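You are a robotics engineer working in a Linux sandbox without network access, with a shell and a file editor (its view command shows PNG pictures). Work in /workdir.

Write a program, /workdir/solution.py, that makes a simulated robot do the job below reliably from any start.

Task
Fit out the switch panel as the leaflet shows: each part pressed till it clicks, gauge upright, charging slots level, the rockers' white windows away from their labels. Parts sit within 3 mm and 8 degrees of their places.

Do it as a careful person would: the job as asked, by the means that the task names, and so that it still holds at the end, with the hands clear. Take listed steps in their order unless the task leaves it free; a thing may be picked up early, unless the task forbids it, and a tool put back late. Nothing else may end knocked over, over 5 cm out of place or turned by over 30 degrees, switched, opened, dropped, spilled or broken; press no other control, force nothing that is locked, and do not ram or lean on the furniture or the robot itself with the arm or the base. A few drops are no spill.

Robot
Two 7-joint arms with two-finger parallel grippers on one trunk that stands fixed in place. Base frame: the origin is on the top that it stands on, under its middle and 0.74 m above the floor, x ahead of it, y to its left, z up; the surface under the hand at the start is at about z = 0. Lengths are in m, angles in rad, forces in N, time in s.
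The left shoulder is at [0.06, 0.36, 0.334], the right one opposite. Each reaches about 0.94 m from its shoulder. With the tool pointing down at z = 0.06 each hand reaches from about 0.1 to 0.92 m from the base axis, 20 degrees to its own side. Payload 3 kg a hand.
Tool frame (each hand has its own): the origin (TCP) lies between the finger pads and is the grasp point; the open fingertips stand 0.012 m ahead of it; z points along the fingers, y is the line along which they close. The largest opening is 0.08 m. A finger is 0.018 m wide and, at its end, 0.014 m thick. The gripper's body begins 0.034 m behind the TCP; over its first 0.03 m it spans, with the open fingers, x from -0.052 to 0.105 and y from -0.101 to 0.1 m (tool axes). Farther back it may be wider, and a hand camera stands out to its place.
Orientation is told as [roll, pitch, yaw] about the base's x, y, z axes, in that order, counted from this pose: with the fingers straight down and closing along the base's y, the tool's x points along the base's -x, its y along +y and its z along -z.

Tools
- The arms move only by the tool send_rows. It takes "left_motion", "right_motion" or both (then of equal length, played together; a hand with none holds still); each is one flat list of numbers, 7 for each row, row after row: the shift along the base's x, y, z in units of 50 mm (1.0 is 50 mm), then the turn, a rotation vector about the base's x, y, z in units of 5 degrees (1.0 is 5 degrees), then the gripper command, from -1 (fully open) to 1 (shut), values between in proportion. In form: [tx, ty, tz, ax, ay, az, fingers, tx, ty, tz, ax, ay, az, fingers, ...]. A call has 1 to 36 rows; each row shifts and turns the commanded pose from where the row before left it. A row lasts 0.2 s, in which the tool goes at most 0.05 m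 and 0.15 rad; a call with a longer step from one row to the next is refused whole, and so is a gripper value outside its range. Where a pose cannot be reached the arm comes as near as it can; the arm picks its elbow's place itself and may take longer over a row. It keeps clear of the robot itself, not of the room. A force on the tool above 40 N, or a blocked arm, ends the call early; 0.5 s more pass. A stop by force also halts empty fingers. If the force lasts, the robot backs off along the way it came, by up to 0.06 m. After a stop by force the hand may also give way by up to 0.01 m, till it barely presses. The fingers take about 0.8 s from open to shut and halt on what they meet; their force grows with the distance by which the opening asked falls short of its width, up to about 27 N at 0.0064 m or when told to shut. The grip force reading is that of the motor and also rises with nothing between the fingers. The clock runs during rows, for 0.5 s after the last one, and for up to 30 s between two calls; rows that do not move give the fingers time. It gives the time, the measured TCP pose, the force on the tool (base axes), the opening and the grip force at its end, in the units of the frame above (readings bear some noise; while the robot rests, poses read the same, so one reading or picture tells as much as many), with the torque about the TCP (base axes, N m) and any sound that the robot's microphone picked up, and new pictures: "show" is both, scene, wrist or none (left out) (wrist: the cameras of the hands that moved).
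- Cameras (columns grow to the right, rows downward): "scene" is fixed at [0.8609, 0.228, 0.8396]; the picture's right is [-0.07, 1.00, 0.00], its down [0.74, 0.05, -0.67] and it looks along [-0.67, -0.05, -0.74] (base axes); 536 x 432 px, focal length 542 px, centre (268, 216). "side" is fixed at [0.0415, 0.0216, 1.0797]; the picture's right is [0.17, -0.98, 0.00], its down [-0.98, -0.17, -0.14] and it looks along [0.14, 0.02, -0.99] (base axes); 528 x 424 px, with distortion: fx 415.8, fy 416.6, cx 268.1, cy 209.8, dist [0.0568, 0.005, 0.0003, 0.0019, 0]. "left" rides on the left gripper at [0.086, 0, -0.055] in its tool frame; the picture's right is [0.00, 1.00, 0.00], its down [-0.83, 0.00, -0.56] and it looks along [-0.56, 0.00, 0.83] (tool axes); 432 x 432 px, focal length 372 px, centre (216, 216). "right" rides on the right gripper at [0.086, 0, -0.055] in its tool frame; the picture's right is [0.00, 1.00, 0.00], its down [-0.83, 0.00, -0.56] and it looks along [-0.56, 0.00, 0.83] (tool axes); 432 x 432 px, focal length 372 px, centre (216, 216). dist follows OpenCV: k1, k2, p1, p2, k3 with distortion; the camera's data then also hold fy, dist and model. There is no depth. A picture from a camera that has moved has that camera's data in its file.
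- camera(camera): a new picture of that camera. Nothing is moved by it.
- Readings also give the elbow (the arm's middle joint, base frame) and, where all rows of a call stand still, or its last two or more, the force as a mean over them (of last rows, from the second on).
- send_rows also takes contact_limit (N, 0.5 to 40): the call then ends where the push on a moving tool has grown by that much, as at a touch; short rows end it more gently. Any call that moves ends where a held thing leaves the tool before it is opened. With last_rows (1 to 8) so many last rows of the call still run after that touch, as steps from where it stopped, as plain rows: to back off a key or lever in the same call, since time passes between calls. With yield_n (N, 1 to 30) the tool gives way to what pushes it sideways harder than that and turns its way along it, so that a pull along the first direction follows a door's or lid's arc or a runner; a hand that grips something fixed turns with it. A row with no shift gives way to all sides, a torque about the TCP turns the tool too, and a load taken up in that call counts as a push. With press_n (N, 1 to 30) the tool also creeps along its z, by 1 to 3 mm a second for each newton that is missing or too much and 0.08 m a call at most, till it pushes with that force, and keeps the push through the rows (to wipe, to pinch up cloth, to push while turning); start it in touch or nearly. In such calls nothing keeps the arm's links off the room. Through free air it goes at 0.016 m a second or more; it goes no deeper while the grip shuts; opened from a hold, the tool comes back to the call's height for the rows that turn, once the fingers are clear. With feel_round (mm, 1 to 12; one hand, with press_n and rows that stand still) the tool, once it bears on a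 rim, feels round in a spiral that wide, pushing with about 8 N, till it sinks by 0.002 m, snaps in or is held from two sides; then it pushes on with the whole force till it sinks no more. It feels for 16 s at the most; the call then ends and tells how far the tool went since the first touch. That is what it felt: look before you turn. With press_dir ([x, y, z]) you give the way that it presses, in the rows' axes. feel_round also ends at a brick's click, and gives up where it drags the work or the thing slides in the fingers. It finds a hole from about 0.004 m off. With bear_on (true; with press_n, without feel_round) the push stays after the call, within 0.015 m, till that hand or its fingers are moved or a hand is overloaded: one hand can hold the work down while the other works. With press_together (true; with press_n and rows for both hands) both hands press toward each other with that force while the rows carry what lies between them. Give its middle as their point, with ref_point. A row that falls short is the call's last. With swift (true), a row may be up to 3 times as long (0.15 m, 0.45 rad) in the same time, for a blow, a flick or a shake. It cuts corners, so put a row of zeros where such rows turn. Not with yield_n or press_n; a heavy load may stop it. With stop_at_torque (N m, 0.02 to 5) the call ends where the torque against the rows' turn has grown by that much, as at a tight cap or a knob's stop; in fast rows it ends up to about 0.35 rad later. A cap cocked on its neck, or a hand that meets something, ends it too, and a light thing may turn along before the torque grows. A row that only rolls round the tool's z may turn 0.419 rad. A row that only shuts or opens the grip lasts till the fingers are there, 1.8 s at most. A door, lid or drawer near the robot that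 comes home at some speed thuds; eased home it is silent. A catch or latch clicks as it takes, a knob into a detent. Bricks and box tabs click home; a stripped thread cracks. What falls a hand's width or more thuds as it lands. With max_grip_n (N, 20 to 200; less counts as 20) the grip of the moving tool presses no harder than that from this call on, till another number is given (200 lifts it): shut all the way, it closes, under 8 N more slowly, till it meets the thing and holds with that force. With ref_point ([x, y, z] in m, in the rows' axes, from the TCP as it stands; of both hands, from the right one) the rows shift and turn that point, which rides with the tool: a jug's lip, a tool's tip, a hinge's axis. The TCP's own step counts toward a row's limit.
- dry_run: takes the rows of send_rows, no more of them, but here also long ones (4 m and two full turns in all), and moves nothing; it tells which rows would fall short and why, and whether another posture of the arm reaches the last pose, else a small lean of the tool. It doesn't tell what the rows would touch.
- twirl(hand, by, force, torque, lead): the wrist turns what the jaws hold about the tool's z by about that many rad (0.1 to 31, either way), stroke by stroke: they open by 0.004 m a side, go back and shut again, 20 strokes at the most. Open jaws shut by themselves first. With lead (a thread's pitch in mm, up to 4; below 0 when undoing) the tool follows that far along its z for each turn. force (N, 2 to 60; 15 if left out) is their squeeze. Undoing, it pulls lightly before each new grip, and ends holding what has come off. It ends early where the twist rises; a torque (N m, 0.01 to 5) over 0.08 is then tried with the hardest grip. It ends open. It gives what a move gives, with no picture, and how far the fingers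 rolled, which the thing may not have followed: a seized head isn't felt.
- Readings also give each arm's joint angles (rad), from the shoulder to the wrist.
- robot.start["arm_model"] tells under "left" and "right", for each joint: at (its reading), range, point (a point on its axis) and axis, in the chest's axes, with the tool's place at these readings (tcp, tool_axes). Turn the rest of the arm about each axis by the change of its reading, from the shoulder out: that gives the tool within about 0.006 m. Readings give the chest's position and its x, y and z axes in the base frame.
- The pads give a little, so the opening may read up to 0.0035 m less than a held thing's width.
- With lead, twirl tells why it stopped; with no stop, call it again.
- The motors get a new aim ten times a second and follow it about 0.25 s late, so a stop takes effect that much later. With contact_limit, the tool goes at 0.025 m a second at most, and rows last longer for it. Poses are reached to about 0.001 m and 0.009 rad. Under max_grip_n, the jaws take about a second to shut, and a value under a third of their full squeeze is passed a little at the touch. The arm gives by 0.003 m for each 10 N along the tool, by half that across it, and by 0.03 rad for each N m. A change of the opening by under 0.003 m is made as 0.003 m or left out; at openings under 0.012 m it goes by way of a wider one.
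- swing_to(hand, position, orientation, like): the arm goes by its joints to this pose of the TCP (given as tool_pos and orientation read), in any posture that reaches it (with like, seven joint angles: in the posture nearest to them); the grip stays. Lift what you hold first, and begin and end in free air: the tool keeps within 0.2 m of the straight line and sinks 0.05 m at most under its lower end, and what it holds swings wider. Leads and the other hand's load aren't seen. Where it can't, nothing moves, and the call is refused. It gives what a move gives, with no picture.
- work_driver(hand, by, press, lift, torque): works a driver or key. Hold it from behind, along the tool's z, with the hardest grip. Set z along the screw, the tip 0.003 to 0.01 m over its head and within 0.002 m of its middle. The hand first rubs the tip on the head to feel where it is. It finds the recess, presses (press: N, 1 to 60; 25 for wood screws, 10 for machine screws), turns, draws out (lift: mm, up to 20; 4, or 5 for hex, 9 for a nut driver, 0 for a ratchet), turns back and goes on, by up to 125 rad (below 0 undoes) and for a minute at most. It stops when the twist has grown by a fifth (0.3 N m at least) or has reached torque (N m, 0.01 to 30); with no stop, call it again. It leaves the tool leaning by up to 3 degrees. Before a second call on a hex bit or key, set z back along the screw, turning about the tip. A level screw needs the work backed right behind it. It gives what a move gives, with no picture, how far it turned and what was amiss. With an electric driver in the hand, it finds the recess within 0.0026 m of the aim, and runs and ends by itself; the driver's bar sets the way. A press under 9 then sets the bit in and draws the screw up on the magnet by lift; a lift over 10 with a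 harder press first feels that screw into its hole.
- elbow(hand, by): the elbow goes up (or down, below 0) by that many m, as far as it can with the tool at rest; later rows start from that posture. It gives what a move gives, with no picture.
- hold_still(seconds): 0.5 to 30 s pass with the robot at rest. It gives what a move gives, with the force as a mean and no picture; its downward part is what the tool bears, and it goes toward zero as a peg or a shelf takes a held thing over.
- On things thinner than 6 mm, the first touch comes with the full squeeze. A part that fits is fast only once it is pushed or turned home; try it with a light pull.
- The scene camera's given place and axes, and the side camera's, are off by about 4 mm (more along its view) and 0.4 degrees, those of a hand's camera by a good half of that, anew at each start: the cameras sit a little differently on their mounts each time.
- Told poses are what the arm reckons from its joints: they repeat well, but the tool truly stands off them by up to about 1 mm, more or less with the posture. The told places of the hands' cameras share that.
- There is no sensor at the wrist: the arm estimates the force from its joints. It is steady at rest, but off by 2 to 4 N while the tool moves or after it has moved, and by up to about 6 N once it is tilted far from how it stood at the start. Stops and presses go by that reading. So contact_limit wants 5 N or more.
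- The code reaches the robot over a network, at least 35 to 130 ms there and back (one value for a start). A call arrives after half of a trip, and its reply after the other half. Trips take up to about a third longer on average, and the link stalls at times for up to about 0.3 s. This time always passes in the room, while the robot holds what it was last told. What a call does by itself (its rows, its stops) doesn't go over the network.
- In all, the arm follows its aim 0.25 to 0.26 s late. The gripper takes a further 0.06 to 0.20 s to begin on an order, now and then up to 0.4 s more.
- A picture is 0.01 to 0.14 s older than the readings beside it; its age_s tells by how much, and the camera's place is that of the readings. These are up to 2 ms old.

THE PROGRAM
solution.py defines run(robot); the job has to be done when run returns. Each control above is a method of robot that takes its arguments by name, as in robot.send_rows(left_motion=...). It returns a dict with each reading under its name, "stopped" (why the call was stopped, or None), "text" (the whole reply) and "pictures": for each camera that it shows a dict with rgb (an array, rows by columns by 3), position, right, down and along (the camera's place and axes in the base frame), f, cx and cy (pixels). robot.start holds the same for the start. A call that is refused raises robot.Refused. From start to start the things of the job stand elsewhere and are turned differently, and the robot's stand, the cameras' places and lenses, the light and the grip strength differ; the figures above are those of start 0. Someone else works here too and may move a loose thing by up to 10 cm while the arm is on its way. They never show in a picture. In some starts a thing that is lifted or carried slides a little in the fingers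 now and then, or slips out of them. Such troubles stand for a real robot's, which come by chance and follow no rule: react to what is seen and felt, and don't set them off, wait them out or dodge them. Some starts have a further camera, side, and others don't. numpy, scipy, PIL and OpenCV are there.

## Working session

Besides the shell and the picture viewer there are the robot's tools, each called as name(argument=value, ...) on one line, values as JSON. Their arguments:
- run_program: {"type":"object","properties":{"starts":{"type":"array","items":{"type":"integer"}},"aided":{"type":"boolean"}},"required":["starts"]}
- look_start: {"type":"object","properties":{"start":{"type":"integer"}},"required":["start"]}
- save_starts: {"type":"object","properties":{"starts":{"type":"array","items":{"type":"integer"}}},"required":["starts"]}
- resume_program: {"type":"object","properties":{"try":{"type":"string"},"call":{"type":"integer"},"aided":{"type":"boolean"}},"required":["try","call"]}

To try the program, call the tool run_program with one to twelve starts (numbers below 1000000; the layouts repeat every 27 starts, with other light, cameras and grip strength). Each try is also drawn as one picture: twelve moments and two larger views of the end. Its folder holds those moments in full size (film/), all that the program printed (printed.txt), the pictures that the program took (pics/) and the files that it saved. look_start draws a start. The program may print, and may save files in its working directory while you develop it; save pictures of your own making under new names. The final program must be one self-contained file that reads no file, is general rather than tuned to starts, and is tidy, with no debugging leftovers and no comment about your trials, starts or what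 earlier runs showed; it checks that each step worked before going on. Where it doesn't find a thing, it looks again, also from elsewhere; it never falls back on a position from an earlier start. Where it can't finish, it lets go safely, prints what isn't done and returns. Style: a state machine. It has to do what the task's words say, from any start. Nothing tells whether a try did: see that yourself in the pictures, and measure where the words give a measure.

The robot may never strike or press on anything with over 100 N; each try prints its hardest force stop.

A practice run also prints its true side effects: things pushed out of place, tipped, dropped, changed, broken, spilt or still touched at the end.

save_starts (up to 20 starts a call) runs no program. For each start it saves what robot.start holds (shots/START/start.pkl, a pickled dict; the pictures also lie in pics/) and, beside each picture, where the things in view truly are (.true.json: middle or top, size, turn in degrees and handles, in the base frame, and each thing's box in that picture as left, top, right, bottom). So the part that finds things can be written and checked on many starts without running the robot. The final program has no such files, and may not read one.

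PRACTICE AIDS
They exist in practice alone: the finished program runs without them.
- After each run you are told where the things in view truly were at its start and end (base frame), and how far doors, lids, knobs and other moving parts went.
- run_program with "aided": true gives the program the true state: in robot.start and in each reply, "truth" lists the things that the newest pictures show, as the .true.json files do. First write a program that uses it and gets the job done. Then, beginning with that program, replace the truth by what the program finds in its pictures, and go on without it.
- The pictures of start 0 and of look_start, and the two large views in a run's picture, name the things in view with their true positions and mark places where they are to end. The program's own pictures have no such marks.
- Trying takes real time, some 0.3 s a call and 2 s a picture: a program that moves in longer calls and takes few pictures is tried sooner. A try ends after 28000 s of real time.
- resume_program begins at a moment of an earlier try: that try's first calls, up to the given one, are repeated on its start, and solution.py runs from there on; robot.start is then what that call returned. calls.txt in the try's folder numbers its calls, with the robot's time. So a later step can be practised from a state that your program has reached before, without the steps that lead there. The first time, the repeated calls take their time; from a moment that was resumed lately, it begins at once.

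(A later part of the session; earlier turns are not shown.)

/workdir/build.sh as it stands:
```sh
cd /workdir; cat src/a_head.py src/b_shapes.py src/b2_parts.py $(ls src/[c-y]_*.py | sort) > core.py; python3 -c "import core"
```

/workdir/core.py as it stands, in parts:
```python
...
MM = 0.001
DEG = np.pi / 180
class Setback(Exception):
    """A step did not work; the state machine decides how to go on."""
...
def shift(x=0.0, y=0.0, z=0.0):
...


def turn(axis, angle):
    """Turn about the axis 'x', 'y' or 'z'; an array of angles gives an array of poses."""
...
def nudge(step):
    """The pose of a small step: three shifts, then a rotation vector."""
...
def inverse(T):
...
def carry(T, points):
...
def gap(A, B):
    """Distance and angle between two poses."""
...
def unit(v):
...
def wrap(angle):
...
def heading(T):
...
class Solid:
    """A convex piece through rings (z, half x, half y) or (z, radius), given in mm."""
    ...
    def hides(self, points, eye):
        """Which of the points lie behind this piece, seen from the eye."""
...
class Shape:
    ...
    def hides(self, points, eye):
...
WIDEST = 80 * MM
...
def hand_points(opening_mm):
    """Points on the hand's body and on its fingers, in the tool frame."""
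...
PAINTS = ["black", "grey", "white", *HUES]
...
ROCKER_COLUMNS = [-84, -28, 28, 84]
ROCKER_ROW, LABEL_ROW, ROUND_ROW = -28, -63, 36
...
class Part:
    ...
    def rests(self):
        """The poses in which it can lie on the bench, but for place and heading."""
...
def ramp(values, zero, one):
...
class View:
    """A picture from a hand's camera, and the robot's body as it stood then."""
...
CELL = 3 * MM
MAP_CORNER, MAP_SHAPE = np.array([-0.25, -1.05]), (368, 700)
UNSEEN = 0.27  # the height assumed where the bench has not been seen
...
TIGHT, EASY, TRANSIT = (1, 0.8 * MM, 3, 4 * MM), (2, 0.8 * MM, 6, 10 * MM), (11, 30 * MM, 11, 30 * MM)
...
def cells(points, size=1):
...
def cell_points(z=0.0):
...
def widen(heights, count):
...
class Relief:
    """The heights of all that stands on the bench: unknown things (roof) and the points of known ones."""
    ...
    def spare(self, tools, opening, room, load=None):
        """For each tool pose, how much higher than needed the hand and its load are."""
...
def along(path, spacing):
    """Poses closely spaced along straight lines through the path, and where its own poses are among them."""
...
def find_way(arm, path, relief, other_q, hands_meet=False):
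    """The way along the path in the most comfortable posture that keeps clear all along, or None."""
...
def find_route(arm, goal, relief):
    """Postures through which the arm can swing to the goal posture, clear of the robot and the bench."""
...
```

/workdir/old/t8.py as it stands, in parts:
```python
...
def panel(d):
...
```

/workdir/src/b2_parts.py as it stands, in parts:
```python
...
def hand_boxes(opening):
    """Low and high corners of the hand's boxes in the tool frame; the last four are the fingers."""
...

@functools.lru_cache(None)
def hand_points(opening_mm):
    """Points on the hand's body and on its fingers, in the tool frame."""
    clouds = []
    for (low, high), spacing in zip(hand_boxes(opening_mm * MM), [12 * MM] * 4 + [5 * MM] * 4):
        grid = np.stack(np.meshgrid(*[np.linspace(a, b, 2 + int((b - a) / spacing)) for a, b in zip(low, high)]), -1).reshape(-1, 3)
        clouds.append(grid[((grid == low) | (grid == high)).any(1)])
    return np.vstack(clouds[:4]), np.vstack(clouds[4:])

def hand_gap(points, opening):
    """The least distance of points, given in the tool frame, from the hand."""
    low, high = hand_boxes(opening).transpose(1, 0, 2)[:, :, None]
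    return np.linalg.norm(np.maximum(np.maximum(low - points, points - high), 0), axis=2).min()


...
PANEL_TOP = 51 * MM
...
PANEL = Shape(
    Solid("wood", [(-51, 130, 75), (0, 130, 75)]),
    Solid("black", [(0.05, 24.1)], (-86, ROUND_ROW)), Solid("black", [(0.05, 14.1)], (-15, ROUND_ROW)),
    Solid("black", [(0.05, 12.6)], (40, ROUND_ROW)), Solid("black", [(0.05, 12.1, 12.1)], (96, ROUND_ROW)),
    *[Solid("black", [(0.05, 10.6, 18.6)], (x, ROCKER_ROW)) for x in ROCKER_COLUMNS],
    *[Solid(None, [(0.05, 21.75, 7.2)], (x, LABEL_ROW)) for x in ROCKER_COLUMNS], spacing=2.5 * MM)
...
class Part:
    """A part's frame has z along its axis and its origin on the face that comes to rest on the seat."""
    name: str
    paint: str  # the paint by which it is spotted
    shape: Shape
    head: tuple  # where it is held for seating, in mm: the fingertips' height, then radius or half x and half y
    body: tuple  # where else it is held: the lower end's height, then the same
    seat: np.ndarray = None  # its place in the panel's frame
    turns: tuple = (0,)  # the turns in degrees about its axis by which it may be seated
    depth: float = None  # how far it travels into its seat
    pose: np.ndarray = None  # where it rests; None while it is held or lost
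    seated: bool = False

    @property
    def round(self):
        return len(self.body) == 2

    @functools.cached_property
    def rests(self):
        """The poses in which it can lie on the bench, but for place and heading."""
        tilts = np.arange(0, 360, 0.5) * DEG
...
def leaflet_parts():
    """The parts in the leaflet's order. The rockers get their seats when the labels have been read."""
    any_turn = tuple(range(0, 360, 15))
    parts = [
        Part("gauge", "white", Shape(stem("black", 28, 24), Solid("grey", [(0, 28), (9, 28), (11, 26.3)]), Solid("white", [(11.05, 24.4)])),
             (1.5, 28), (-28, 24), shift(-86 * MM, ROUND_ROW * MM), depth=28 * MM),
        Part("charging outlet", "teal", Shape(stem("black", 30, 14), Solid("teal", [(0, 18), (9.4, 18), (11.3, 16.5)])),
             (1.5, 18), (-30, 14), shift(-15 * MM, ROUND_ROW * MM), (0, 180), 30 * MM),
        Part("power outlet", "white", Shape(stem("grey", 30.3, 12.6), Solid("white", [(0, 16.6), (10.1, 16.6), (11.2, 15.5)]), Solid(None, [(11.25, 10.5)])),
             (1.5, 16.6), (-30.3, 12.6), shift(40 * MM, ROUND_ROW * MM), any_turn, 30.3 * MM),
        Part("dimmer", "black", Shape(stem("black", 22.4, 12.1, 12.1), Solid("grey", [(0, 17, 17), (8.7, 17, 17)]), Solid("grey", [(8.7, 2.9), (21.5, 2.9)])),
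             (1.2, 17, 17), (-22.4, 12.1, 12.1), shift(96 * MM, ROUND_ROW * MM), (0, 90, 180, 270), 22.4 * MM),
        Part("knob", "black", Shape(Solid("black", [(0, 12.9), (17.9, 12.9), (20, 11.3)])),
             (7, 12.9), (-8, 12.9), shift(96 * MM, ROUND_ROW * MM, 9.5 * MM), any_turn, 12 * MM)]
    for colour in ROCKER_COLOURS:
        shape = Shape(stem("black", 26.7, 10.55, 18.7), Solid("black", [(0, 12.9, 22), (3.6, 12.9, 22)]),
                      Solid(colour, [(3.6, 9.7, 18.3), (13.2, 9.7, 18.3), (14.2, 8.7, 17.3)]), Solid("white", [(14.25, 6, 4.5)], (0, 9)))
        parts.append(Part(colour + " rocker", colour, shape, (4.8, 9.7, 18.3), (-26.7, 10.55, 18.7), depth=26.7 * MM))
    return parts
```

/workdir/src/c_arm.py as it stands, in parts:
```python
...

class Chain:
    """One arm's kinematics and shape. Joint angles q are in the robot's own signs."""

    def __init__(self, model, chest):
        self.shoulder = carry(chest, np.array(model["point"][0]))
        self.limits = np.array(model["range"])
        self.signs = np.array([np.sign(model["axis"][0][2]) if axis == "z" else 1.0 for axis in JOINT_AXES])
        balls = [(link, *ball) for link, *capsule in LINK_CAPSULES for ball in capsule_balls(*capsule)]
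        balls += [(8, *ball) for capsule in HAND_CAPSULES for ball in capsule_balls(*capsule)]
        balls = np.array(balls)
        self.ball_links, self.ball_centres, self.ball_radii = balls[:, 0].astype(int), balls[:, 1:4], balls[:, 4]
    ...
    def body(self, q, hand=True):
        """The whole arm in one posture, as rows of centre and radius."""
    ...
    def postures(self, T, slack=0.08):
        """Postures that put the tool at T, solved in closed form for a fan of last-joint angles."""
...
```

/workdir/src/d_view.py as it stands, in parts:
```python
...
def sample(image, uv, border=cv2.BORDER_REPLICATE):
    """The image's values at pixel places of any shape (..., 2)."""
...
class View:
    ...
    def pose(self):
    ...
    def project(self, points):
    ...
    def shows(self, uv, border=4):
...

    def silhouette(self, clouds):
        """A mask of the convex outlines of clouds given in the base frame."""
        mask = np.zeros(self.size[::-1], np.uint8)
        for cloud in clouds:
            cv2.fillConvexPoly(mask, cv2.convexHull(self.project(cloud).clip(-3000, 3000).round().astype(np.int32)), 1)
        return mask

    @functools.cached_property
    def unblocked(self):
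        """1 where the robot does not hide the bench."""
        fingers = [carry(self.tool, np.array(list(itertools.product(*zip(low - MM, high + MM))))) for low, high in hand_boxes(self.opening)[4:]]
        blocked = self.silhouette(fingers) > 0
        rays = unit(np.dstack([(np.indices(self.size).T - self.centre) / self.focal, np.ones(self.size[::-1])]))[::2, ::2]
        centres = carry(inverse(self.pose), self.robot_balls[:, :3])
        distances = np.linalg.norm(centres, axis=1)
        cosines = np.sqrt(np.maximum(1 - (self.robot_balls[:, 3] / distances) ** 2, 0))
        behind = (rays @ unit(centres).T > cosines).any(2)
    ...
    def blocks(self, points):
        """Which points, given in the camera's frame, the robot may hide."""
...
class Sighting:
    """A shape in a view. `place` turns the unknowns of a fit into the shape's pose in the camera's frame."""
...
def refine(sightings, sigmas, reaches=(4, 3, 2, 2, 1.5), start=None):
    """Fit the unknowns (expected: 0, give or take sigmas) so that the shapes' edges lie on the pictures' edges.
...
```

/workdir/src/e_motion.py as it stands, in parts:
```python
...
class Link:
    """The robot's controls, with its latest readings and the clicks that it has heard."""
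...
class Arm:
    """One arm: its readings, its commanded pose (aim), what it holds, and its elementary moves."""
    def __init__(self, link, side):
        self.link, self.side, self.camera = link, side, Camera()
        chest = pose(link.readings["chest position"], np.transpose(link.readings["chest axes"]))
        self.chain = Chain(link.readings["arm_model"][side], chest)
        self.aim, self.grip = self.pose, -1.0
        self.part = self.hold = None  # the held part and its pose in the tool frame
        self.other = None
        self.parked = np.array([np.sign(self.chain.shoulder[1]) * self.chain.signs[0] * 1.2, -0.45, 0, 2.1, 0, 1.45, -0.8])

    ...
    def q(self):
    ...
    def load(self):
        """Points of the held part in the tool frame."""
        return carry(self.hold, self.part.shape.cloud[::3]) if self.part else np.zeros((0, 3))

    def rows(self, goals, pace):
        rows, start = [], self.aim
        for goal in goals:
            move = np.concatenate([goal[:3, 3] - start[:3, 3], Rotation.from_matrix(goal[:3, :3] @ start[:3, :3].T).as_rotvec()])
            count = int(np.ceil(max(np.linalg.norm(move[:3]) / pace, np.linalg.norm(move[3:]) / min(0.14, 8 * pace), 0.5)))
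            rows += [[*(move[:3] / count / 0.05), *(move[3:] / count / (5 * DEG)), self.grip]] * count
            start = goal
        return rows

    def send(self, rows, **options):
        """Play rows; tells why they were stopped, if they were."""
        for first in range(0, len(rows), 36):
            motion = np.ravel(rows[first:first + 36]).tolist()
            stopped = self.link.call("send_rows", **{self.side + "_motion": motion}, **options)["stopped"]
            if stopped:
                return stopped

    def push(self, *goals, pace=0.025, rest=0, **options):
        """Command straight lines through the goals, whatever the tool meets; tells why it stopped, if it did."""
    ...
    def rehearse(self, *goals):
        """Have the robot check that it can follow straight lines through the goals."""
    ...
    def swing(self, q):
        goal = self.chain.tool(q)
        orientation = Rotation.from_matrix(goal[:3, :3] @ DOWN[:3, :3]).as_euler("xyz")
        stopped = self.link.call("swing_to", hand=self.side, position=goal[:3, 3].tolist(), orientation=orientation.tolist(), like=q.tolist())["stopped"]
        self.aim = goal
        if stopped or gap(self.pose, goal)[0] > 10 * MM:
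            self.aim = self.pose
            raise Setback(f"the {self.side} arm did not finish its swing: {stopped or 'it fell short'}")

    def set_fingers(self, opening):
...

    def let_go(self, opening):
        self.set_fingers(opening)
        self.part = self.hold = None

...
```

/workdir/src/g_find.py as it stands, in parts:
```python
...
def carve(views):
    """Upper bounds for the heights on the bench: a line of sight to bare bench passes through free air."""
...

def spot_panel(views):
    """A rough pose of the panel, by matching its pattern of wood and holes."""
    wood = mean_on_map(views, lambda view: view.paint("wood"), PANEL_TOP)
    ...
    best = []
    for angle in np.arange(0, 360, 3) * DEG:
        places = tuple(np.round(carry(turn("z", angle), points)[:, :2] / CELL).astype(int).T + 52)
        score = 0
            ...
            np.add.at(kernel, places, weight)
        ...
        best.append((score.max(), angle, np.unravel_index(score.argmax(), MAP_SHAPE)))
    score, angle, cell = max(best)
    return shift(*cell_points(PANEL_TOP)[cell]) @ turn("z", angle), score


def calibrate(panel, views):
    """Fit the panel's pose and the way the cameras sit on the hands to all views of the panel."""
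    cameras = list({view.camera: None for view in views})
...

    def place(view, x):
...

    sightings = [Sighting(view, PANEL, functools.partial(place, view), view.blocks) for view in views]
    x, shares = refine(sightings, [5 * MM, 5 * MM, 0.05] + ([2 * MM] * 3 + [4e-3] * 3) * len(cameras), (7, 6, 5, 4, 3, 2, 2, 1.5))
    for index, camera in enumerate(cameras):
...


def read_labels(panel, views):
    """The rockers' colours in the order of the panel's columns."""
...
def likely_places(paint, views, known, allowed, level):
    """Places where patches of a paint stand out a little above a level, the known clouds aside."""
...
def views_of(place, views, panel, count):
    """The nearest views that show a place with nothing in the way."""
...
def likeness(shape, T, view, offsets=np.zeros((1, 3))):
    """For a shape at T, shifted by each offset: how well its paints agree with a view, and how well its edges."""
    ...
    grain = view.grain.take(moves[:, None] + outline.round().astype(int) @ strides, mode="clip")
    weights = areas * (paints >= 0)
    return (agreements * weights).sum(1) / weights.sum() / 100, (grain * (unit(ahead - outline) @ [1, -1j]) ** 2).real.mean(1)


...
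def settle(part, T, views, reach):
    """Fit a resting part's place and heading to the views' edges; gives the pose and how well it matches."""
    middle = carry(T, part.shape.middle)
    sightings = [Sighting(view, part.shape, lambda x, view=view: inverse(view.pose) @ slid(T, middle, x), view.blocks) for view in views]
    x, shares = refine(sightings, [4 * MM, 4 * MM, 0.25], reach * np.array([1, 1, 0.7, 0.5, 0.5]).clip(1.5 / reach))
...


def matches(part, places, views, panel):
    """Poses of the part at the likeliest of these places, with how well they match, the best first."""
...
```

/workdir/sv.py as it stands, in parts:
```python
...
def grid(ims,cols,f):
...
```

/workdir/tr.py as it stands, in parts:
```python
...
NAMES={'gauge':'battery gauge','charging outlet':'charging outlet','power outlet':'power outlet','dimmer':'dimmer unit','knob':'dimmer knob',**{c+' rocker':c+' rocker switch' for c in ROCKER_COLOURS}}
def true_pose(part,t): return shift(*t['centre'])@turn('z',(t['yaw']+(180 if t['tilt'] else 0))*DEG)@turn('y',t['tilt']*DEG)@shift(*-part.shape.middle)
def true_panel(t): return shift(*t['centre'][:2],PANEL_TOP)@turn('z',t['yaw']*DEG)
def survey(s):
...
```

View /workdir/v/a.png

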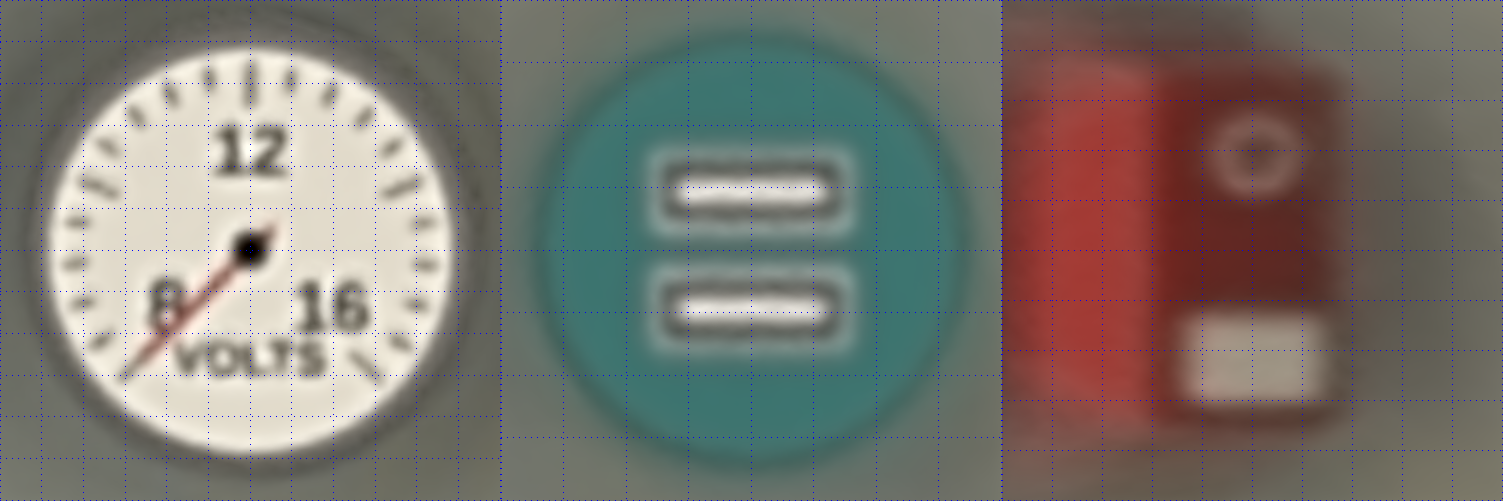

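```bash
cd /workdir && python3 - <<'E'
p='/workdir/src/b2_parts.py'; s=open(p).read()
s=s.replace('''def hand_gap(points, opening):''','''@functools.lru_cache(None)
def hand_solids(opening_mm):
    return [Solid(None, [(z, *(high - low)[:2] / 2) for z in (low[2], high[2])], (low + high)[:2] / 2)
            for low, high in hand_boxes(opening_mm * MM) / MM]


def hand_gap(points, opening):''')
s=s.replace('''    depth: float = None  # how far it travels into its seat
''','''    depth: float = None  # how far it travels into its seat
    marks: tuple = None  # what tells its turn: 1 for light or -1 for dark marks, the face's height and strokes, in mm
''')
s=s.replace('''    seated: bool = False
''','''    marks_read: bool = False
    seated: bool = False
''')
s=s.replace('''    any_turn = tuple(range(0, 360, 15))
''','''    any_turn = tuple(range(0, 360, 15))
    ticks = [np.outer([20, 22], [np.cos(angle), np.sin(angle)]).ravel() for angle in np.linspace(-45, 225, 21) * DEG]
    needle, figures = (2, 2, -14, -14), [(-2, 9, -2, 14), (2, 9, 2, 14), (7.5, -9, 7.5, -5), (12, -9, 12, -5), (-8, -13, 8, -13)]
''')
s=s.replace("depth=28 * MM),","depth=28 * MM, marks=(-1, 11, [needle, *ticks, *figures])),")
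s=s.replace("(0, 180), 30 * MM),","(0, 180), 30 * MM, (1, 11.3, [(-6, y, 6, y) for y in (-4.7, 4.7)])),")
s=s.replace(''', Solid("white", [(14.25, 6, 4.5)], (0, 9)))''',")")
s=s.replace("depth=26.7 * MM))","depth=26.7 * MM,\n                          marks=(1, 14.2, [(-5, y, 5, y) for y in (9, 11, 13)])))")
open(p,'w').write(s)

p='/workdir/src/d_view.py'; s=open(p).read()
s=s.replace('''    @functools.cached_property
    def tints(self):''','''    def screen(self, things=()):
        """A test for which points, given in the camera's frame, lie behind the fingers or behind things (solids, pose)."""
        things = [(hand_solids(round(self.opening / MM))[4:], self.tool), *things]
        placed = [(solid, inverse(T) @ self.pose) for solids, T in things for solid in solids]
        return lambda points: np.any([solid.hides(carry(C, points), C[:3, 3]) for solid, C in placed], 0)

    @functools.cached_property
    def tints(self):''')
open(p,'w').write(s)

p='/workdir/src/g_find.py'; s=open(p).read()
s=s.replace('''def spot_panel(views):
    """A rough pose of the panel, by matching its pattern of wood and holes."""''','''def spot_panel(views, headings):
    """A rough pose of the panel, by matching its pattern of wood and holes."""''')
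s=s.replace("for angle in np.arange(0, 360, 3) * DEG:\n        places","for angle in headings:\n        places")
s=s.replace('''    score, angle, cell = max(best)
    return shift(*cell_points(PANEL_TOP)[cell]) @ turn("z", angle), score''','''    _, angle, cell = max(best)
    return shift(*cell_points(PANEL_TOP)[cell]) @ turn("z", angle)''')
s=s.replace('''def calibrate(panel, views):
    """Fit the panel's pose and the way the cameras sit on the hands to all views of the panel."""''','''def calibrate(panel, views, covers):
    """Fit the panel's pose and the way the cameras sit on the hands to all views of the panel and its covers."""''')
s=s.replace('''    sightings = [Sighting(view, PANEL, functools.partial(place, view), view.blocks) for view in views]
''','''    def hidden(view, points):
        return view.blocks(points) | view.screen([(part.shape.solids, panel @ part.seat) for part in covers])(points)

    sightings = [Sighting(view, PANEL, functools.partial(place, view), functools.partial(hidden, view)) for view in views]
''')
s=s.replace('''    weights = areas * (paints >= 0)
    return (agreements * weights).sum(1) / weights.sum() / 100, (grain * (unit(ahead - outline) @ [1, -1j]) ** 2).real.mean(1)
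''','''    weights, shown = areas * (paints >= 0) * view.shows(face) + 1e-12, view.shows(outline)
    return ((agreements * weights).sum(1) / weights.sum() / 100,
            (grain * shown * (unit(ahead - outline) @ [1, -1j]) ** 2).real.sum(1) / max(shown.sum(), 20))
''')
s+='''def fit(shape, T, view, frame, sigmas, hidden):
    """Find a shape near the pose T in a close view; gives its pose and how well it matches.

    The sigmas tell how far it may be off, as three shifts and three turns in the given frame.
    """
    def moved(x):
        return frame @ nudge(x) @ inverse(frame) @ T

    sigmas = np.array(sigmas)
    draws = np.vstack([np.zeros(6), 1.2 * np.random.default_rng(0).normal(size=(1500, 6))])
    starts = []
    for spin in draws[:40, 3:]:
        paints, edges = likeness(shape, moved(np.r_[0, 0, 0, spin * sigmas[3:]]), view, draws[:, :3] * sigmas[:3] @ frame[:3, :3].T)
        scores = (0.5 + paints) * edges - 0.004 * ((draws[:, :3] ** 2).sum(1) + spin @ spin)
        starts.append((scores.max(), np.r_[draws[scores.argmax(), :3], spin] * sigmas))
    starts.sort(key=lambda start: -start[0])
    sighting = Sighting(view, shape, lambda x: inverse(view.pose) @ moved(x), hidden)
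    fits = [refine([sighting], sigmas, (7, 5, 4, 3, 2, 2, 2), x) for x in [np.zeros(6)] + [x for _, x in starts[:5]]]
    x, shares = max(fits, key=lambda found: found[1][0] - 0.004 * np.sum((found[0] / sigmas) ** 2))
    return moved(x), shares[0]


def read_marks(part, sights):
    """By how much the part is turned about its axis against its poses in the sights (view, pose); None if unclear."""
    sign, height, strokes = part.marks
    marks = np.vstack([np.linspace(stroke[:2], stroke[2:], 1 + round(np.hypot(*np.subtract(stroke[2:], stroke[:2])))) for stroke in strokes])
    period = 360 // len(part.turns)
    angles = np.arange(0, period, 0.5 if part.round else 180) * DEG
    jitter = np.array(list(itertools.product(np.arange(-1.5, 1.6, 0.5), np.arange(-1.5, 1.6, 0.5), [0])))
    points = MM * (carry(turn("z", angles), np.column_stack([marks, np.full(len(marks), height)]))[:, None] + jitter[:, None])
    scores = []
    for view, T in sights:
        uv = view.project(carry(T, points))
        if unit(view.pose[:3, 3] - T[:3, 3]) @ T[:3, 2] > 0.25 and view.shows(uv).all():
            values = sign * sample(np.log(view.smooth.min(2) + 8), uv)
            scores.append(np.clip(values - np.median(values), -0.05, 0.8).mean(2).max(1))
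    if not scores:
        return None
    score = np.mean(scores, 0)
    apart = abs(wrap((angles - angles[score.argmax()]) * 360 / period)) * period / 360 > 20 * DEG
    clear = score.max() > max(1.3 * score[apart].max(), score[apart].max() + 0.03)
    return wrap(angles[score.argmax()] * 360 / period) * period / 360 if clear else None


'''
open(p,'w').write(s)
E
sh build.sh; cat > t22.py <<'E'
from tr import *
import time
parts=leaflet_parts()
for s in range(27,41):
    V,truth=survey(s); P,sh=calibrate(true_panel(truth['switch panel']),V,[]); out=[]
    for p in parts:
        if not p.marks: continue
        T=true_pose(p,truth[NAMES[p.name]]); c=carry(T,p.shape.middle); vs=views_of(c*[1,1,0],V,P,8); U,m=settle(p,T,vs[:4],3)
        if p.round: U=shift(*(carry(U,p.shape.middle)-c))@T
        t=time.time(); a=read_marks(p,[(v,U) for v in vs]); b=read_marks(p,[(vs[0],U)]); out.append(f'{p.name[:3]} {"-" if a is None else round(a/DEG,1)}/{"-" if b is None else round(b/DEG,1)}')
    print(s,*out)
E
OPENBLAS_NUM_THREADS=1 python3 t22.py
```

```text
27 gau -/- cha 1.0/-0.5 red -/- gre -180.0/- blu -180.0/-180.0 yel -180.0/-
28 gau -0.5/0.0 cha 1.0/0.5 red -180.0/- gre -180.0/- blu -/- yel -180.0/-
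29 gau -0.5/0.0 cha 2.0/-0.5 red -180.0/- gre -180.0/- blu -180.0/- yel -180.0/-
30 gau -/-0.5 cha 0.0/0.0 red -180.0/-180.0 gre -180.0/-180.0 blu -180.0/- yel -180.0/-
31 gau -0.5/-0.5 cha -0.5/-0.5 red -180.0/-180.0 gre -/- blu -/- yel -180.0/-
32 gau 0.0/0.0 cha -1.0/-2.0 red -180.0/- gre -/- blu -180.0/- yel -180.0/-180.0
33 gau -0.5/-1.0 cha 2.0/-3.0 red -180.0/- gre -180.0/- blu -180.0/-180.0 yel -180.0/-180.0
34 gau -0.5/-0.5 cha -0.5/0.0 red -180.0/-180.0 gre -180.0/-180.0 blu -180.0/- yel -180.0/-
35 gau 0.5/0.5 cha -0.5/-1.0 red -180.0/- gre -180.0/-180.0 blu -180.0/- yel -180.0/-
36 gau -0.5/-0.5 cha 0.5/0.0 red -180.0/-180.0 gre -180.0/- blu -180.0/- yel -180.0/-
37 gau -0.5/-0.5 cha 1.5/-1.5 red -180.0/- gre -180.0/-180.0 blu -180.0/- yel -/-
38 gau -0.5/0.0 cha 1.0/0.0 red -180.0/- gre -180.0/- blu -180.0/- yel -180.0/-180.0
39 gau 0.5/0.5 cha -0.5/-0.5 red -180.0/- gre -180.0/-180.0 blu -180.0/- yel -180.0/-
40 gau 0.0/0.0 cha -1.0/0.5 red -180.0/-180.0 gre -180.0/- blu -/- yel -180.0/-
```

```bash
cd /workdir && python3 - <<'E'
p='/workdir/src/b2_parts.py'; s=open(p).read()
s=s.replace("np.outer([20, 22], [np.cos(angle), np.sin(angle)]).ravel()","21 * np.array([np.cos(angle), np.sin(angle)] * 2)")
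open(p,'w').write(s)
p='/workdir/src/g_find.py'; s=open(p).read()
s=s.replace("np.clip(values - np.median(values), -0.05, 0.8)","np.clip(values - np.percentile(values, 30), -0.05, 0.8)")
s=s.replace("max(1.3 * score[apart].max(), score[apart].max() + 0.03)","1.15 * score[apart].max() + 0.02")
s=s.replace("    clear = ","    DEBUG.append((score.max().round(2),score[apart].max().round(2)))\n    clear = ")
open(p,'w').write(s)
E
sh build.sh; sed -i 's/^from tr import \*/from tr import *\nimport core; core.DEBUG=[]/; s/    print(s,\*out)/    print(s,*out,*[f"{a:.2f}:{b:.2f}" for a,b in core.DEBUG[:6]]); core.DEBUG.clear()/' t22.py; OPENBLAS_NUM_THREADS=1 python3 t22.py; sed -i '/DEBUG/d' src/g_find.py
```

```text
27 gau -1.0/-1.5 cha 1.0/-0.5 red -/- gre -180.0/- blu -180.0/-180.0 yel -180.0/- 0.28:0.20 0.31:0.20 0.38:0.24 0.52:0.27 0.53:0.02 0.64:0.03
28 gau -0.5/-0.5 cha 0.5/0.5 red -180.0/- gre -180.0/- blu -/- yel -180.0/- 0.22:0.14 0.34:0.20 0.31:0.21 0.41:0.23 0.54:0.04 0.66:0.03
29 gau -0.5/0.0 cha 1.5/-0.5 red -180.0/- gre -180.0/- blu -180.0/- yel -180.0/- 0.19:0.13 0.30:0.18 0.23:0.17 0.28:0.18 0.70:0.05 0.46:0.17
30 gau -1.0/-1.0 cha 0.0/0.0 red -180.0/-180.0 gre -180.0/-180.0 blu -180.0/- yel -180.0/- 0.15:0.11 0.18:0.13 0.23:0.17 0.32:0.22 0.54:0.01 0.53:0.00
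31 gau -0.5/-0.5 cha -0.5/-0.5 red -180.0/-180.0 gre -/- blu -/- yel -180.0/- 0.26:0.16 0.35:0.21 0.35:0.24 0.37:0.25 0.71:0.04 0.56:0.03
32 gau 0.0/0.0 cha -1.0/-2.0 red -180.0/- gre -/- blu -180.0/- yel -180.0/-180.0 0.18:0.13 0.27:0.18 0.29:0.21 0.30:0.21 0.58:0.03 0.49:0.03
33 gau -0.5/-1.0 cha 2.0/-3.0 red -180.0/- gre -180.0/- blu -180.0/-180.0 yel -180.0/-180.0 0.35:0.21 0.47:0.26 0.30:0.22 0.41:0.25 0.72:0.16 0.60:0.03
34 gau -0.5/-0.5 cha -0.5/0.0 red -180.0/-180.0 gre -180.0/-180.0 blu -180.0/- yel -180.0/- 0.20:0.14 0.30:0.18 0.17:0.11 0.19:0.12 0.57:0.04 0.55:0.05
35 gau 0.0/0.5 cha -0.5/-1.0 red -180.0/- gre -180.0/-180.0 blu -180.0/- yel -180.0/- 0.22:0.14 0.30:0.18 0.31:0.23 0.42:0.29 0.66:0.01 0.46:0.02
36 gau -0.5/-0.5 cha 0.5/0.0 red -180.0/-180.0 gre -180.0/- blu -180.0/- yel -180.0/- 0.23:0.15 0.29:0.17 0.27:0.19 0.35:0.22 0.55:0.03 0.43:0.02
37 gau -0.5/0.0 cha 1.5/-1.5 red -180.0/- gre -180.0/-180.0 blu -180.0/- yel -/- 0.17:0.11 0.27:0.16 0.23:0.17 0.28:0.19 0.36:0.04 0.57:0.01
38 gau -0.5/0.0 cha 1.0/0.0 red -180.0/- gre -180.0/- blu -180.0/- yel -180.0/-180.0 0.19:0.13 0.21:0.14 0.16:0.12 0.19:0.13 0.71:0.03 0.71:0.07
39 gau 0.0/0.5 cha -0.5/-0.5 red -180.0/- gre -180.0/-180.0 blu -180.0/- yel -180.0/- 0.24:0.16 0.34:0.20 0.20:0.14 0.28:0.15 0.55:0.03 0.56:0.03
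40 gau 0.0/0.0 cha -1.0/0.5 red -180.0/-180.0 gre -180.0/- blu -/- yel -180.0/- 0.16:0.11 0.22:0.14 0.17:0.13 0.24:0.17 0.58:0.01 0.58:0.01
```

```bash
cd /workdir && python3 - <<'E'
p='/workdir/src/e_motion.py'; s=open(p).read()
s=s.replace('''        self.part = self.hold = None  # the held part and its pose in the tool frame
        self.other = None
''','''        self.part = self.hold = self.grasp = None  # the held part, its pose in the tool frame and how it was taken
        self.way_out = []  # the poses through which it gets back into free air
        self.other = None
''')
s=s.replace('''        return carry(self.hold, self.part.shape.cloud[::3]) if self.part else np.zeros((0, 3))
''','''        return carry(self.hold, self.part.shape.cloud[::3]) if self.part else np.zeros((0, 3))

    def balls(self, hand=True):
        """The arm and its load as rows of centre and radius."""
        load = [(*carry(self.pose @ self.hold, self.part.shape.middle), self.part.shape.radius)] if self.part else []
        return np.vstack([self.chain.body(self.q, hand), *load])

    def call(self, control, **arguments):
        """Use a control that moves; tells why it stopped, if it did. Notices when the held part is gone."""
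        stopped = self.link.call(control, **arguments)["stopped"]
        if self.part and self.opening < 0.4 * self.grasp.width:
            name, self.part, self.aim = self.part.name, None, self.pose
            raise Setback(f"the {name} slipped out of the {self.side} hand")
        return stopped
''')
s=s.replace('''stopped = self.link.call("send_rows", **{self.side + "_motion": motion}, **options)["stopped"]''','''stopped = self.call("send_rows", **{self.side + "_motion": motion}, **options)''')
s=s.replace('''stopped = self.link.call("swing_to", hand=self.side, position=goal[:3, 3].tolist(), orientation=orientation.tolist(), like=q.tolist())["stopped"]''','''stopped = self.call("swing_to", hand=self.side, position=goal[:3, 3].tolist(), orientation=orientation.tolist(), like=q.tolist())''')
a=s.index('    def let_go')
s=s[:a]+'''    def take(self, part, T, grasp):
        """Shut the fingers on the part at T; where they find another width than its own, open them again."""
        opening = self.opening
        self.set_fingers(0)
        if not -4 * MM < self.opening - grasp.width < 1.5 * MM:
            found = self.opening
            self.set_fingers(opening)
            raise Setback(f"the {self.side} fingers found {found / MM:.0f} mm, not the {part.name}")
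        hold = inverse(self.pose) @ T
        self.part, self.grasp, self.hold = part, grasp, shift(y=-hold[1, 3]) @ hold

    def let_go(self, room):
        self.part = None
        self.set_fingers(self.opening + room)

    def travel(self, q, relief):
        for posture in find_route(self, q, relief):
            self.swing(posture)

    def park(self, relief):
        if gap(self.pose, self.chain.tool(self.parked))[0] > 0.02:
            self.travel(self.parked, relief)

    def enter(self, way, relief):
        """Go to the way's gate and on to its last pose but one."""
        self.travel(way.postures[0], relief)
        self.rehearse(*way.path[1:])
        self.way_out = way.path[-2::-1]
        self.move(*way.path[1:-1])

    def leave(self):
        """Go back into free air."""
        if self.way_out:
            self.push(*self.way_out)
            self.way_out = []

    def view(self):
        picture = self.link.call("camera", camera=self.side)["pictures"][self.side]
        return View(picture, self.camera, self.opening, np.vstack([self.balls(hand=False), self.other.balls()]))


'''
open(p,'w').write(s)
E
cat > src/h_bench.py <<'E'
class Bench:
    """What is known about the bench: the panel, its parts and the heights of everything else."""

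    def __init__(self):
        self.panel, self.parts = None, leaflet_parts()
        self.roof = np.full(MAP_SHAPE, UNSEEN, np.float32)
        self.doubts = []  # parts and places at which a closer look did not find them

    @property
    def seated(self):
        return [part for part in self.parts if part.seated]

    def placed(self, without=None):
        """Shapes and poses of the panel, the seated parts and the resting ones."""
        if self.panel is None:
            return []
        return [(PANEL, self.panel)] + [(part.shape, self.panel @ part.seat if part.seated else part.pose)
                                        for part in self.parts if part is not without and (part.seated or part.pose is not None)]

    def relief(self, without=None):
        return Relief(self.roof, [carry(T, shape.cloud) for shape, T in self.placed(without)])

    def near(self, place, without, radius=0.13):
        """Solids and poses of the things that may hide what is at a place."""
        return [(shape.solids[:1] if shape is PANEL else shape.solids, T) for shape, T in self.placed(without)
                if np.linalg.norm(T[:2, 3] - place[:2]) < radius + shape.radius]

    def study(self, views, held):
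        """Learn everything anew from a survey's views."""
        self.find_panel(views)
        roof = carve(views)
        loose = [part for part in self.parts if not part.seated and part not in held]
        for part in loose:
            part.pose = None
        for part in sorted(loose, key=lambda part: -PAINTS.index(part.paint)):
            self.find_part(part, views, roof)
        for shape, T in self.placed():
            corners = carry(T, shape.corners)
            footprint = np.zeros(MAP_SHAPE, np.float32)
            cv2.fillConvexPoly(footprint, cv2.convexHull(np.column_stack(cells(corners)[::-1]).astype(np.int32)), 1)
            roof[(roof < widen(footprint, 3) * (corners[:, 2].max() + (0.1 if shape is PANEL else 0.03))) | (roof < widen(footprint, 7) * 0.022)] = 0
        for centre, radius in ROBOT_FEET:
            roof[np.linalg.norm(cell_points()[..., :2] - centre, axis=2) < radius] = 0
        self.roof = roof

    def find_panel(self, views):
        headings = np.arange(0, 360, 3) * DEG if self.panel is None else heading(self.panel) + np.arange(-60, 61, 3) * DEG
        panel, match = calibrate(spot_panel(views, headings), views, self.seated)
        if match < 0.55:
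            raise Setback("the panel was not found")
        if self.panel is None:
            for colour, column in zip(read_labels(panel, views), ROCKER_COLUMNS):
                next(part for part in self.parts if part.paint == colour).seat = shift(column * MM, ROCKER_ROW * MM)
        self.panel = panel

    def find_part(self, part, views, roof):
        """Search the bench round the panel first, then the panel's top, then the rest of the bench."""
        x, y, _ = np.moveaxis(abs(carry(inverse(self.panel), cell_points())), 2, 0)
        on_panel, nearby = (x < 0.13) & (y < 0.075), np.hypot(x, y) < 0.6
        occupied = (widen(roof, 3) > 0) & (roof < 0.12) & ~on_panel
        known = [carry(T, shape.corners) for shape, T in self.placed()]
        found = []
        for allowed, level in (occupied & nearby, 0), (on_panel, PANEL_TOP), (occupied & ~nearby, 0):
            places = likely_places(part.paint, views, known[bool(level):], allowed, level)
            found += matches(part, places, views, self.panel)
            if level:
                seat = self.panel @ part.seat
                found.append(settle(part, seat, views_of(seat[:3, 3], views, self.panel, 4), 3))
            found = [(T, match - 0.1 * self.doubts_about(part, T) - 0.1 * np.linalg.norm(T[:3, 3] - self.panel[:3, 3]))
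                     for T, match in found if match > 0.45 and not self.taken(carry(T, part.shape.middle))]
            if any(match > 0.55 for _, match in found):
                break
        if found:
            part.pose, part.marks_read = max(found, key=lambda option: option[1])[0], False
            part.pose = turned_by_marks(part, part.pose, views_of(part.pose[:3, 3] - [0, 0, 0.02], views, self.panel, 8))

    def doubts_about(self, part, T):
        return sum(doubted is part and np.linalg.norm(place - T[:3, 3]) < 0.02 for doubted, place in self.doubts)

    def taken(self, place):
        return any(np.linalg.norm(carry(T, shape.middle) - place) < 0.018 for shape, T in self.placed()[1:])


def turned_by_marks(part, T, views):
    """The part's pose T, turned about its axis to agree with the marks on its face where the views show them."""
    angle = read_marks(part, [(view, T) for view in views]) if part.marks else 0
    part.marks_read |= angle is not None
    return T @ turn("z", angle or 0)


E
cat > src/j_plan.py <<'E'
# ==================================================================================== planning

RISE = 0.06  # how far over its goal a hand stops for a look
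HAND_OVER_COST, RELAY_COST = 6, 20
MIDDLE = np.array([0.34, 0, 0])  # both arms work well about this place


@dataclass
class Move:
    """An arm's way to a pose at which it takes or leaves a part, and its opening on the way."""
    arm: Arm
    grasp: Grasp
    way: Way
    opening: float
    cost: float


@dataclass
class Meeting:
    """A hand-over: the giver's way to hold the part out, and the taker's move."""
    offer: Way
    take: Move
    cost: float


def cheapest(options, work_out, tries=80):
    """The cheapest result of working out options (least cost, ...), tried in the order of their least costs."""
    best = None
    for option in sorted(options, key=lambda option: option[0]):
        if best and (option[0] > best.cost - 0.5 or tries <= 0):
            break
        result = work_out(*option)
        tries -= 1
        if result and (not best or result.cost < best.cost):
            best = result
    return best


def hands_gap(tool, opening, other_tool, other_opening):
    return hand_gap(carry(inverse(other_tool) @ tool, np.vstack(hand_points(round(opening / MM)))), other_opening)


class Planner:
    """Plans for one part, on the bench as it is known now. Snags are arms and poses at which something failed."""

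    def __init__(self, bench, arms, part, snags):
        self.bench, self.arms, self.part, self.snags = bench, arms, part, snags
        self.relief = bench.relief(without=part)
        self.seatings, self.meetings = {}, {}

    def snag_cost(self, arm, tool):
        return 4 * sum(np.all(np.less(gap(tool, T), (0.02, 25 * DEG))) for snagged, T in self.snags if snagged is arm)

    def way_down(self, arm, tool, opening, load, rise=RISE):
        """A way that ends by going straight down to the tool pose, or None."""
        hover = shift(z=rise) @ tool
        outward, inward = (unit(v * [1, 1, 0]) for v in (hover[:3, 3] - arm.chain.shoulder, MIDDLE - hover[:3, 3]))
        for aside in 0 * outward, 0.1 * outward, 0.12 * inward:
            gate = shift(*aside) @ hover
            gate = shift(z=max(0.03, 0.02 - self.relief.spare(gate, opening, TRANSIT, load)[0])) @ gate
            if self.relief.spare(along([gate, hover], 0.01)[0], opening, TIGHT, load).min() > 0:
                way = find_way(arm, [gate, hover, tool], self.relief, arm.other.parked)
                if way:
                    return way

    def squeeze(self, tool, width):
        """The opening with which the fingers fit round a width at a tool pose and what that costs, or None."""
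        for room, play, cost in (EASY, 16 * MM, 0), (EASY, 10 * MM, 1), (TIGHT, 8 * MM, 3):
            if self.relief.spare(tool, width + play, room)[0] > 0:
                return width + play, cost

    def seating(self, arm, grasp, hold):
        """The move that puts the held part into its seat, or None."""
        def work_out(cost, tool, opening):
            key = arm, *np.round(tool[:3].ravel() + 1e-6, 3)
            if key not in self.seatings:
                self.seatings[key] = self.way_down(arm, tool, opening, carry(hold, self.part.shape.cloud[::3]), self.part.depth + 0.035)
            way = self.seatings[key]
            return way and Move(arm, grasp, way, opening, cost + way.cost)

        options = []
        for angle in self.part.turns if grasp.by_head else ():
            tool = self.bench.panel @ self.part.seat @ turn("z", angle * DEG) @ inverse(hold)
            fits = self.squeeze(shift(z=3 * MM) @ tool, grasp.width)
            if fits:
                options.append((fits[1] / 2 + self.snag_cost(arm, tool), tool, fits[0]))
        return cheapest(options, work_out)

    def takings(self, giver, hold, width):
        """The head grasps that the giver's hand leaves room for, with their least costs."""
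        giving = inverse(hold)
        for grasp in self.part.grasps:
            if grasp.by_head:
                room = hands_gap(giving, width, grasp.tool, grasp.width + 14 * MM)
                camera_behind_giver = max(0, -grasp.tool[:3, 0] @ giving[:3, 2])
                if room > 3 * MM:
                    yield grasp.cost + 3 * camera_behind_giver + 3 * ramp(room, 15 * MM, 3 * MM), grasp

    def offers(self, giver, hold):
        """Poses in which to hold the part out, its head towards the taker and both hands leaning alike."""
        x, y, z = -inverse(hold)[:3, 2]
        side = np.sign(giver.chain.shoulder[1])
        for ahead, across, bearing, lean in itertools.product((0, 0.07, -0.06), (0, -0.08, 0.08), (0, -30, 30, -55, 55), (0, -15, 15)):
            T = (shift(*MIDDLE) @ shift(ahead, across) @ turn("z", (bearing - 90 * side) * DEG) @ turn("y", np.arccos(z) / 2 + lean * DEG)
                 @ turn("z", np.pi - np.arctan2(y, x)))
            yield 8 * (abs(ahead) + abs(across)) + abs(bearing) / 50 + abs(lean) / 20, T

    def meeting(self, giver, grasp, hold):
        """The hand-over after which the other hand can seat the part, or None."""
        taker, load = giver.other, carry(hold, self.part.shape.cloud[::3])
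        seatings = functools.lru_cache(None)(lambda head: self.seating(taker, head, inverse(head.tool)))
        takings = list(self.takings(giver, hold, grasp.width))

        def take(T, offer, cost, head):
            path = [T @ head.tool @ shift(z=-back) for back in (0.16, RISE, 0)]
            opening = min(head.width + 14 * MM, WIDEST)
            if seatings(head) and self.relief.spare(path, opening, EASY).min() > 0.02:
                way = find_way(taker, path, self.relief, offer.postures[-1], hands_meet=True)
                return way and Move(taker, head, way, opening, cost + way.cost + seatings(head).cost + self.snag_cost(taker, path[-1]))

        def meet(cost, T):
            height = max(0.2, 0.03 - self.relief.spare(T @ inverse(hold), grasp.width, TRANSIT, load)[0])
            T = shift(z=height) @ T
            offer = find_way(giver, [T @ inverse(hold) @ shift(z=-back) for back in (0.1, 0)], self.relief, taker.parked)
            move = offer and cheapest(takings, functools.partial(take, T, offer), 16)
            return move and Meeting(offer, move, cost + offer.cost + move.cost)

        if any(seatings(head) for _, head in sorted(takings, key=lambda taking: taking[0])):
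            least = min(cost for cost, _ in takings)
            return cheapest([(least + cost, T) for cost, T in self.offers(giver, hold)], meet, 8)

    def sequel_cost(self, arm, grasp):
        """What it costs to get the part from this grasp into its seat, but for a relay; None if that cannot be done."""
        hold = inverse(grasp.tool)
        seating = self.seating(arm, grasp, hold)
        if seating or grasp.by_head:
            return seating and seating.cost
        key = (arm, *np.round(np.r_[grasp.tool[2], grasp.width] + 1e-6, 3)) if self.part.round and not self.part.marks else (arm, grasp)
        if key not in self.meetings:
            self.meetings[key] = self.meeting(arm, grasp, hold)
        return self.meetings[key] and HAND_OVER_COST + self.meetings[key].cost

    def grips(self, T):
        """The grasps that fit on the part resting at T, with their least costs and openings."""
        for grasp in self.part.grasps:
            tool = T @ grasp.tool
            fits = tool[2, 2] < -0.6 and abs(tool[2, 1]) < 0.3 and self.squeeze(tool, grasp.width)
            cloud = carry(T, self.part.shape.cloud[::2])
            if fits and all(hand_gap(carry(inverse(shift(z=rise) @ tool), cloud), fits[0]) > MM for rise in (0, 0.008, 0.016, 0.03)):
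                yield grasp.cost + fits[1] + 6 * abs(tool[2, 1]), grasp, fits[0]

    def pick(self, T, relay=False):
        """The move that picks the part at T so that it can be seated or, for a relay, just laid down elsewhere."""
        def work_out(_, cost, arm, grasp, opening):
            way = self.way_down(arm, T @ grasp.tool, opening, carry(inverse(grasp.tool), self.part.shape.cloud[::3]))
            sequel = way and (RELAY_COST if relay else self.sequel_cost(arm, grasp))
            return None if sequel is None else Move(arm, grasp, way, opening, cost + way.cost + sequel)

        options = []
        for (cost, grasp, opening), arm in itertools.product(self.grips(T), self.arms):
            cost += self.snag_cost(arm, T @ grasp.tool)
            least = RELAY_COST if relay else 0 if grasp.by_head else HAND_OVER_COST + 1.5
            options.append((cost + least, cost, arm, grasp, opening))
        return cheapest(options, work_out)

    def free_spots(self):
        """Bare places on the bench, those with much room and near the middle first."""
        room = ndimage.distance_transform_edt(self.relief.heights < 3 * MM) * CELL
        places = cell_points()
        merit = np.minimum(room, 0.07) - 0.15 * np.linalg.norm((places - MIDDLE) * [1.5, 1, 0], axis=2)
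        peaks = (merit == widen(merit, 15)) & (room > self.part.shape.radius + 4 * MM) & (places[..., 0] > 0.12)
        return places[peaks][np.argsort(-merit[peaks])[:6]]

    def laying(self, arm, grasp, hold):
        """The move that lays the held part down, if possible where it can be picked for seating; or None."""
        fallback = None
        for spot in self.free_spots():
            options = []
            for rest, angle in itertools.product(self.part.rests[:2], range(0, 360, 30)):
                T = shift(*spot) @ turn("z", angle * DEG) @ rest
                spins = turn("z", np.arange(0, 360, 5 if self.part.round else 180) * DEG) if abs(rest[2, 2]) < 0.99 else np.eye(4)[None]
                T = min(T @ spins, key=lambda T: (T @ inverse(hold))[2, 2])
                fits = (T @ inverse(hold))[2, 2] < -0.6 and self.squeeze(shift(z=2 * MM) @ T @ inverse(hold), grasp.width)
                way = fits and self.way_down(arm, T @ inverse(hold), fits[0], carry(hold, self.part.shape.cloud[::3]))
                if way:
                    options.append(Move(arm, grasp, way, fits[0], fits[1] + way.cost + self.snag_cost(arm, way.path[-1])))
            for move in sorted(options, key=lambda move: move.cost):
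                fallback = fallback or move
                if self.pick(move.way.path[-1] @ hold):
                    return move
        return fallback


E
python3 - <<'E'
p='/workdir/src/c_arm.py'; s=open(p).read()
s=s.replace('''

class Chain:''','''ROBOT_FEET = [((0.05, 0.36), 0.125), ((0.05, -0.36), 0.125), ((-0.02, 0), 0.095)]  # where the robot hides the bench


class Chain:''',1)
open(p,'w').write(s)
p='/workdir/src/g_find.py'; s=open(p).read()
s=s.replace('''    middle = carry(T, part.shape.middle)
    sightings =''','''    if not views:
        return T, 0
    middle = carry(T, part.shape.middle)
    sightings =''')
open(p,'w').write(s)
E
sh build.sh; cat > t23.py <<'E'
from tr import *
import sys,time
class R:
    start=pickle.load(open('shots/0/start.pkl','rb'))
def world(s):
    f=f'v/bench{s}.pkl'
    import os
    b=Bench()
    if os.path.exists(f) and 'fresh' not in sys.argv:
        b.panel,b.roof,ps=pickle.load(open(f,'rb'))
        for p,(a,c) in zip(b.parts,ps): p.pose,p.seat=a,c
    else:
        V,truth=survey(s); b.study(V,[]); pickle.dump((b.panel,b.roof,[(p.pose,p.seat) for p in b.parts]),open(f,'wb'))
    L=Link(R); A=[Arm(L,s) for s in ('left','right')]; A[0].other,A[1].other=A[1],A[0]
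    return b,A
if __name__=='__main__':
  for s in [int(a) for a in sys.argv[1:] if a.isdigit()]:
    b,A=world(s); out=[]
    for p in b.parts:
        if p.pose is None: out.append(p.name[:3]+' MISSING'); continue
        t=time.time(); pl=Planner(b,A,p,[]); m=pl.pick(p.pose) or pl.pick(p.pose,True); extra=''
        if m and m.cost>=RELAY_COST:
            l=pl.laying(m.arm,m.grasp,inverse(m.grasp.tool)); extra=f' lay{l and l.way.path[-1][:2,3].round(2)} {l and bool(pl.pick(l.way.path[-1]@inverse(m.grasp.tool)))}'
        out.append(f'{p.name[:3]} '+(f'{m.arm.side[0]}{"H" if m.grasp.by_head else "B"} {m.cost:.1f}' if m else 'NONE')+extra+f' {time.time()-t:.0f}s'); p.seated=True
    print(s,' | '.join(out),flush=True)
E
export OPENBLAS_NUM_THREADS=1; (timeout 550 python3 t23.py 27 28 29 > v/o1.txt 2>&1 & timeout 550 python3 t23.py 30 31 32 > v/o2.txt 2>&1; wait); cat v/o1.txt v/o2.txt
```

```text
27 gau NONE 1s | cha lH 0.8 0s | pow lB 15.3 6s | dim NONE 0s | kno rH 1.6 1s | red NONE 0s | gre NONE 0s | blu rB 27.8 lay[ 0.34 -0.01] False 15s | yel NONE 0s
28 gau NONE 0s | cha NONE 3s | pow NONE 0s | dim NONE 0s | kno lH 1.7 0s | red rB 17.6 2s | gre NONE 0s | blu rB 20.0 lay[ 0.44 -0.26] False 1s | yel NONE 0s
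29 gau NONE 1s | cha rH 20.9 lay[0.39 0.16] False 248s | pow NONE 0s | dim NONE 0s | kno NONE 7s | red NONE 0s | gre lB 23.6 lay[0.39 0.15] False 3s | blu NONE 0s | yel rB 23.0 lay[0.35 0.12] False 1s
30 gau NONE 2s | cha NONE 1s | pow NONE 0s | dim rB 26.0 lay[ 0.37 -0.02] True 2s | kno rH 3.3 0s | red NONE 0s | gre lB 20.0 lay[ 0.37 -0.02] False 1s | blu NONE 0s | yel NONE 0s
31 gau NONE 0s | cha lH 20.7 lay[ 0.36 -0.03] False 127s | pow NONE 0s | dim NONE 0s | kno lH 6.0 0s | red lB 22.0 lay[ 0.35 -0.04] False 1s | gre NONE 0s | blu NONE 0s | yel NONE 0s
32 gau NONE 0s | cha lH 1.3 3s | pow NONE 0s | dim NONE 0s | kno lH 0.5 0s | red NONE 0s | gre NONE 0s | blu NONE 0s | yel rB 25.6 lay[0.34 0.01] False 1s
```

```bash
cd /workdir && cat > t24.py <<'E'
from t23 import *
ims=[]
for s in map(int,sys.argv[1:]):
    b,A=world(s); r=b.relief().heights
    im=cv2.applyColorMap((np.sqrt(r/0.27)*255).astype(np.uint8),cv2.COLORMAP_TURBO); im[(b.roof>0)&(b.roof<0.04)]=(255,255,255)
    ims.append(cv2.resize(im[70:290,190:510],None,fx=2.5,fy=2.5,interpolation=cv2.INTER_NEAREST))
    for p in b.parts[:6]:
        pl=Planner(b,A,p,[]); T=p.pose; down=[g for g in p.grasps if (T@g.tool)[2,2]<-0.6 and abs((T@g.tool)[2,1])<0.3]
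        sp=np.array([pl.relief.spare(T@g.tool,g.width+8*MM,TIGHT)[0] for g in down]); print(s,p.name,len(down),(sp>0).sum(),(sp.max()*1e3).round(1),len(list(pl.grips(T))))
grid(ims,2,'v/a.png')
E
OPENBLAS_NUM_THREADS=1 python3 t24.py 27 28
```

```text
27 gauge 168 17 7.5 17
27 charging outlet 216 135 29.0 135
27 power outlet 36 1 2.6 1
27 dimmer 16 1 2.8 1
27 knob 216 13 4.5 13
27 red rocker 40 0 -7.3 0
28 gauge 168 1 5.1 1
28 charging outlet 216 114 27.9 114
28 power outlet 36 0 -54.1 0
28 dimmer 16 0 -40.6 0
28 knob 216 21 4.5 21
28 red rocker 40 3 0.7 3
```

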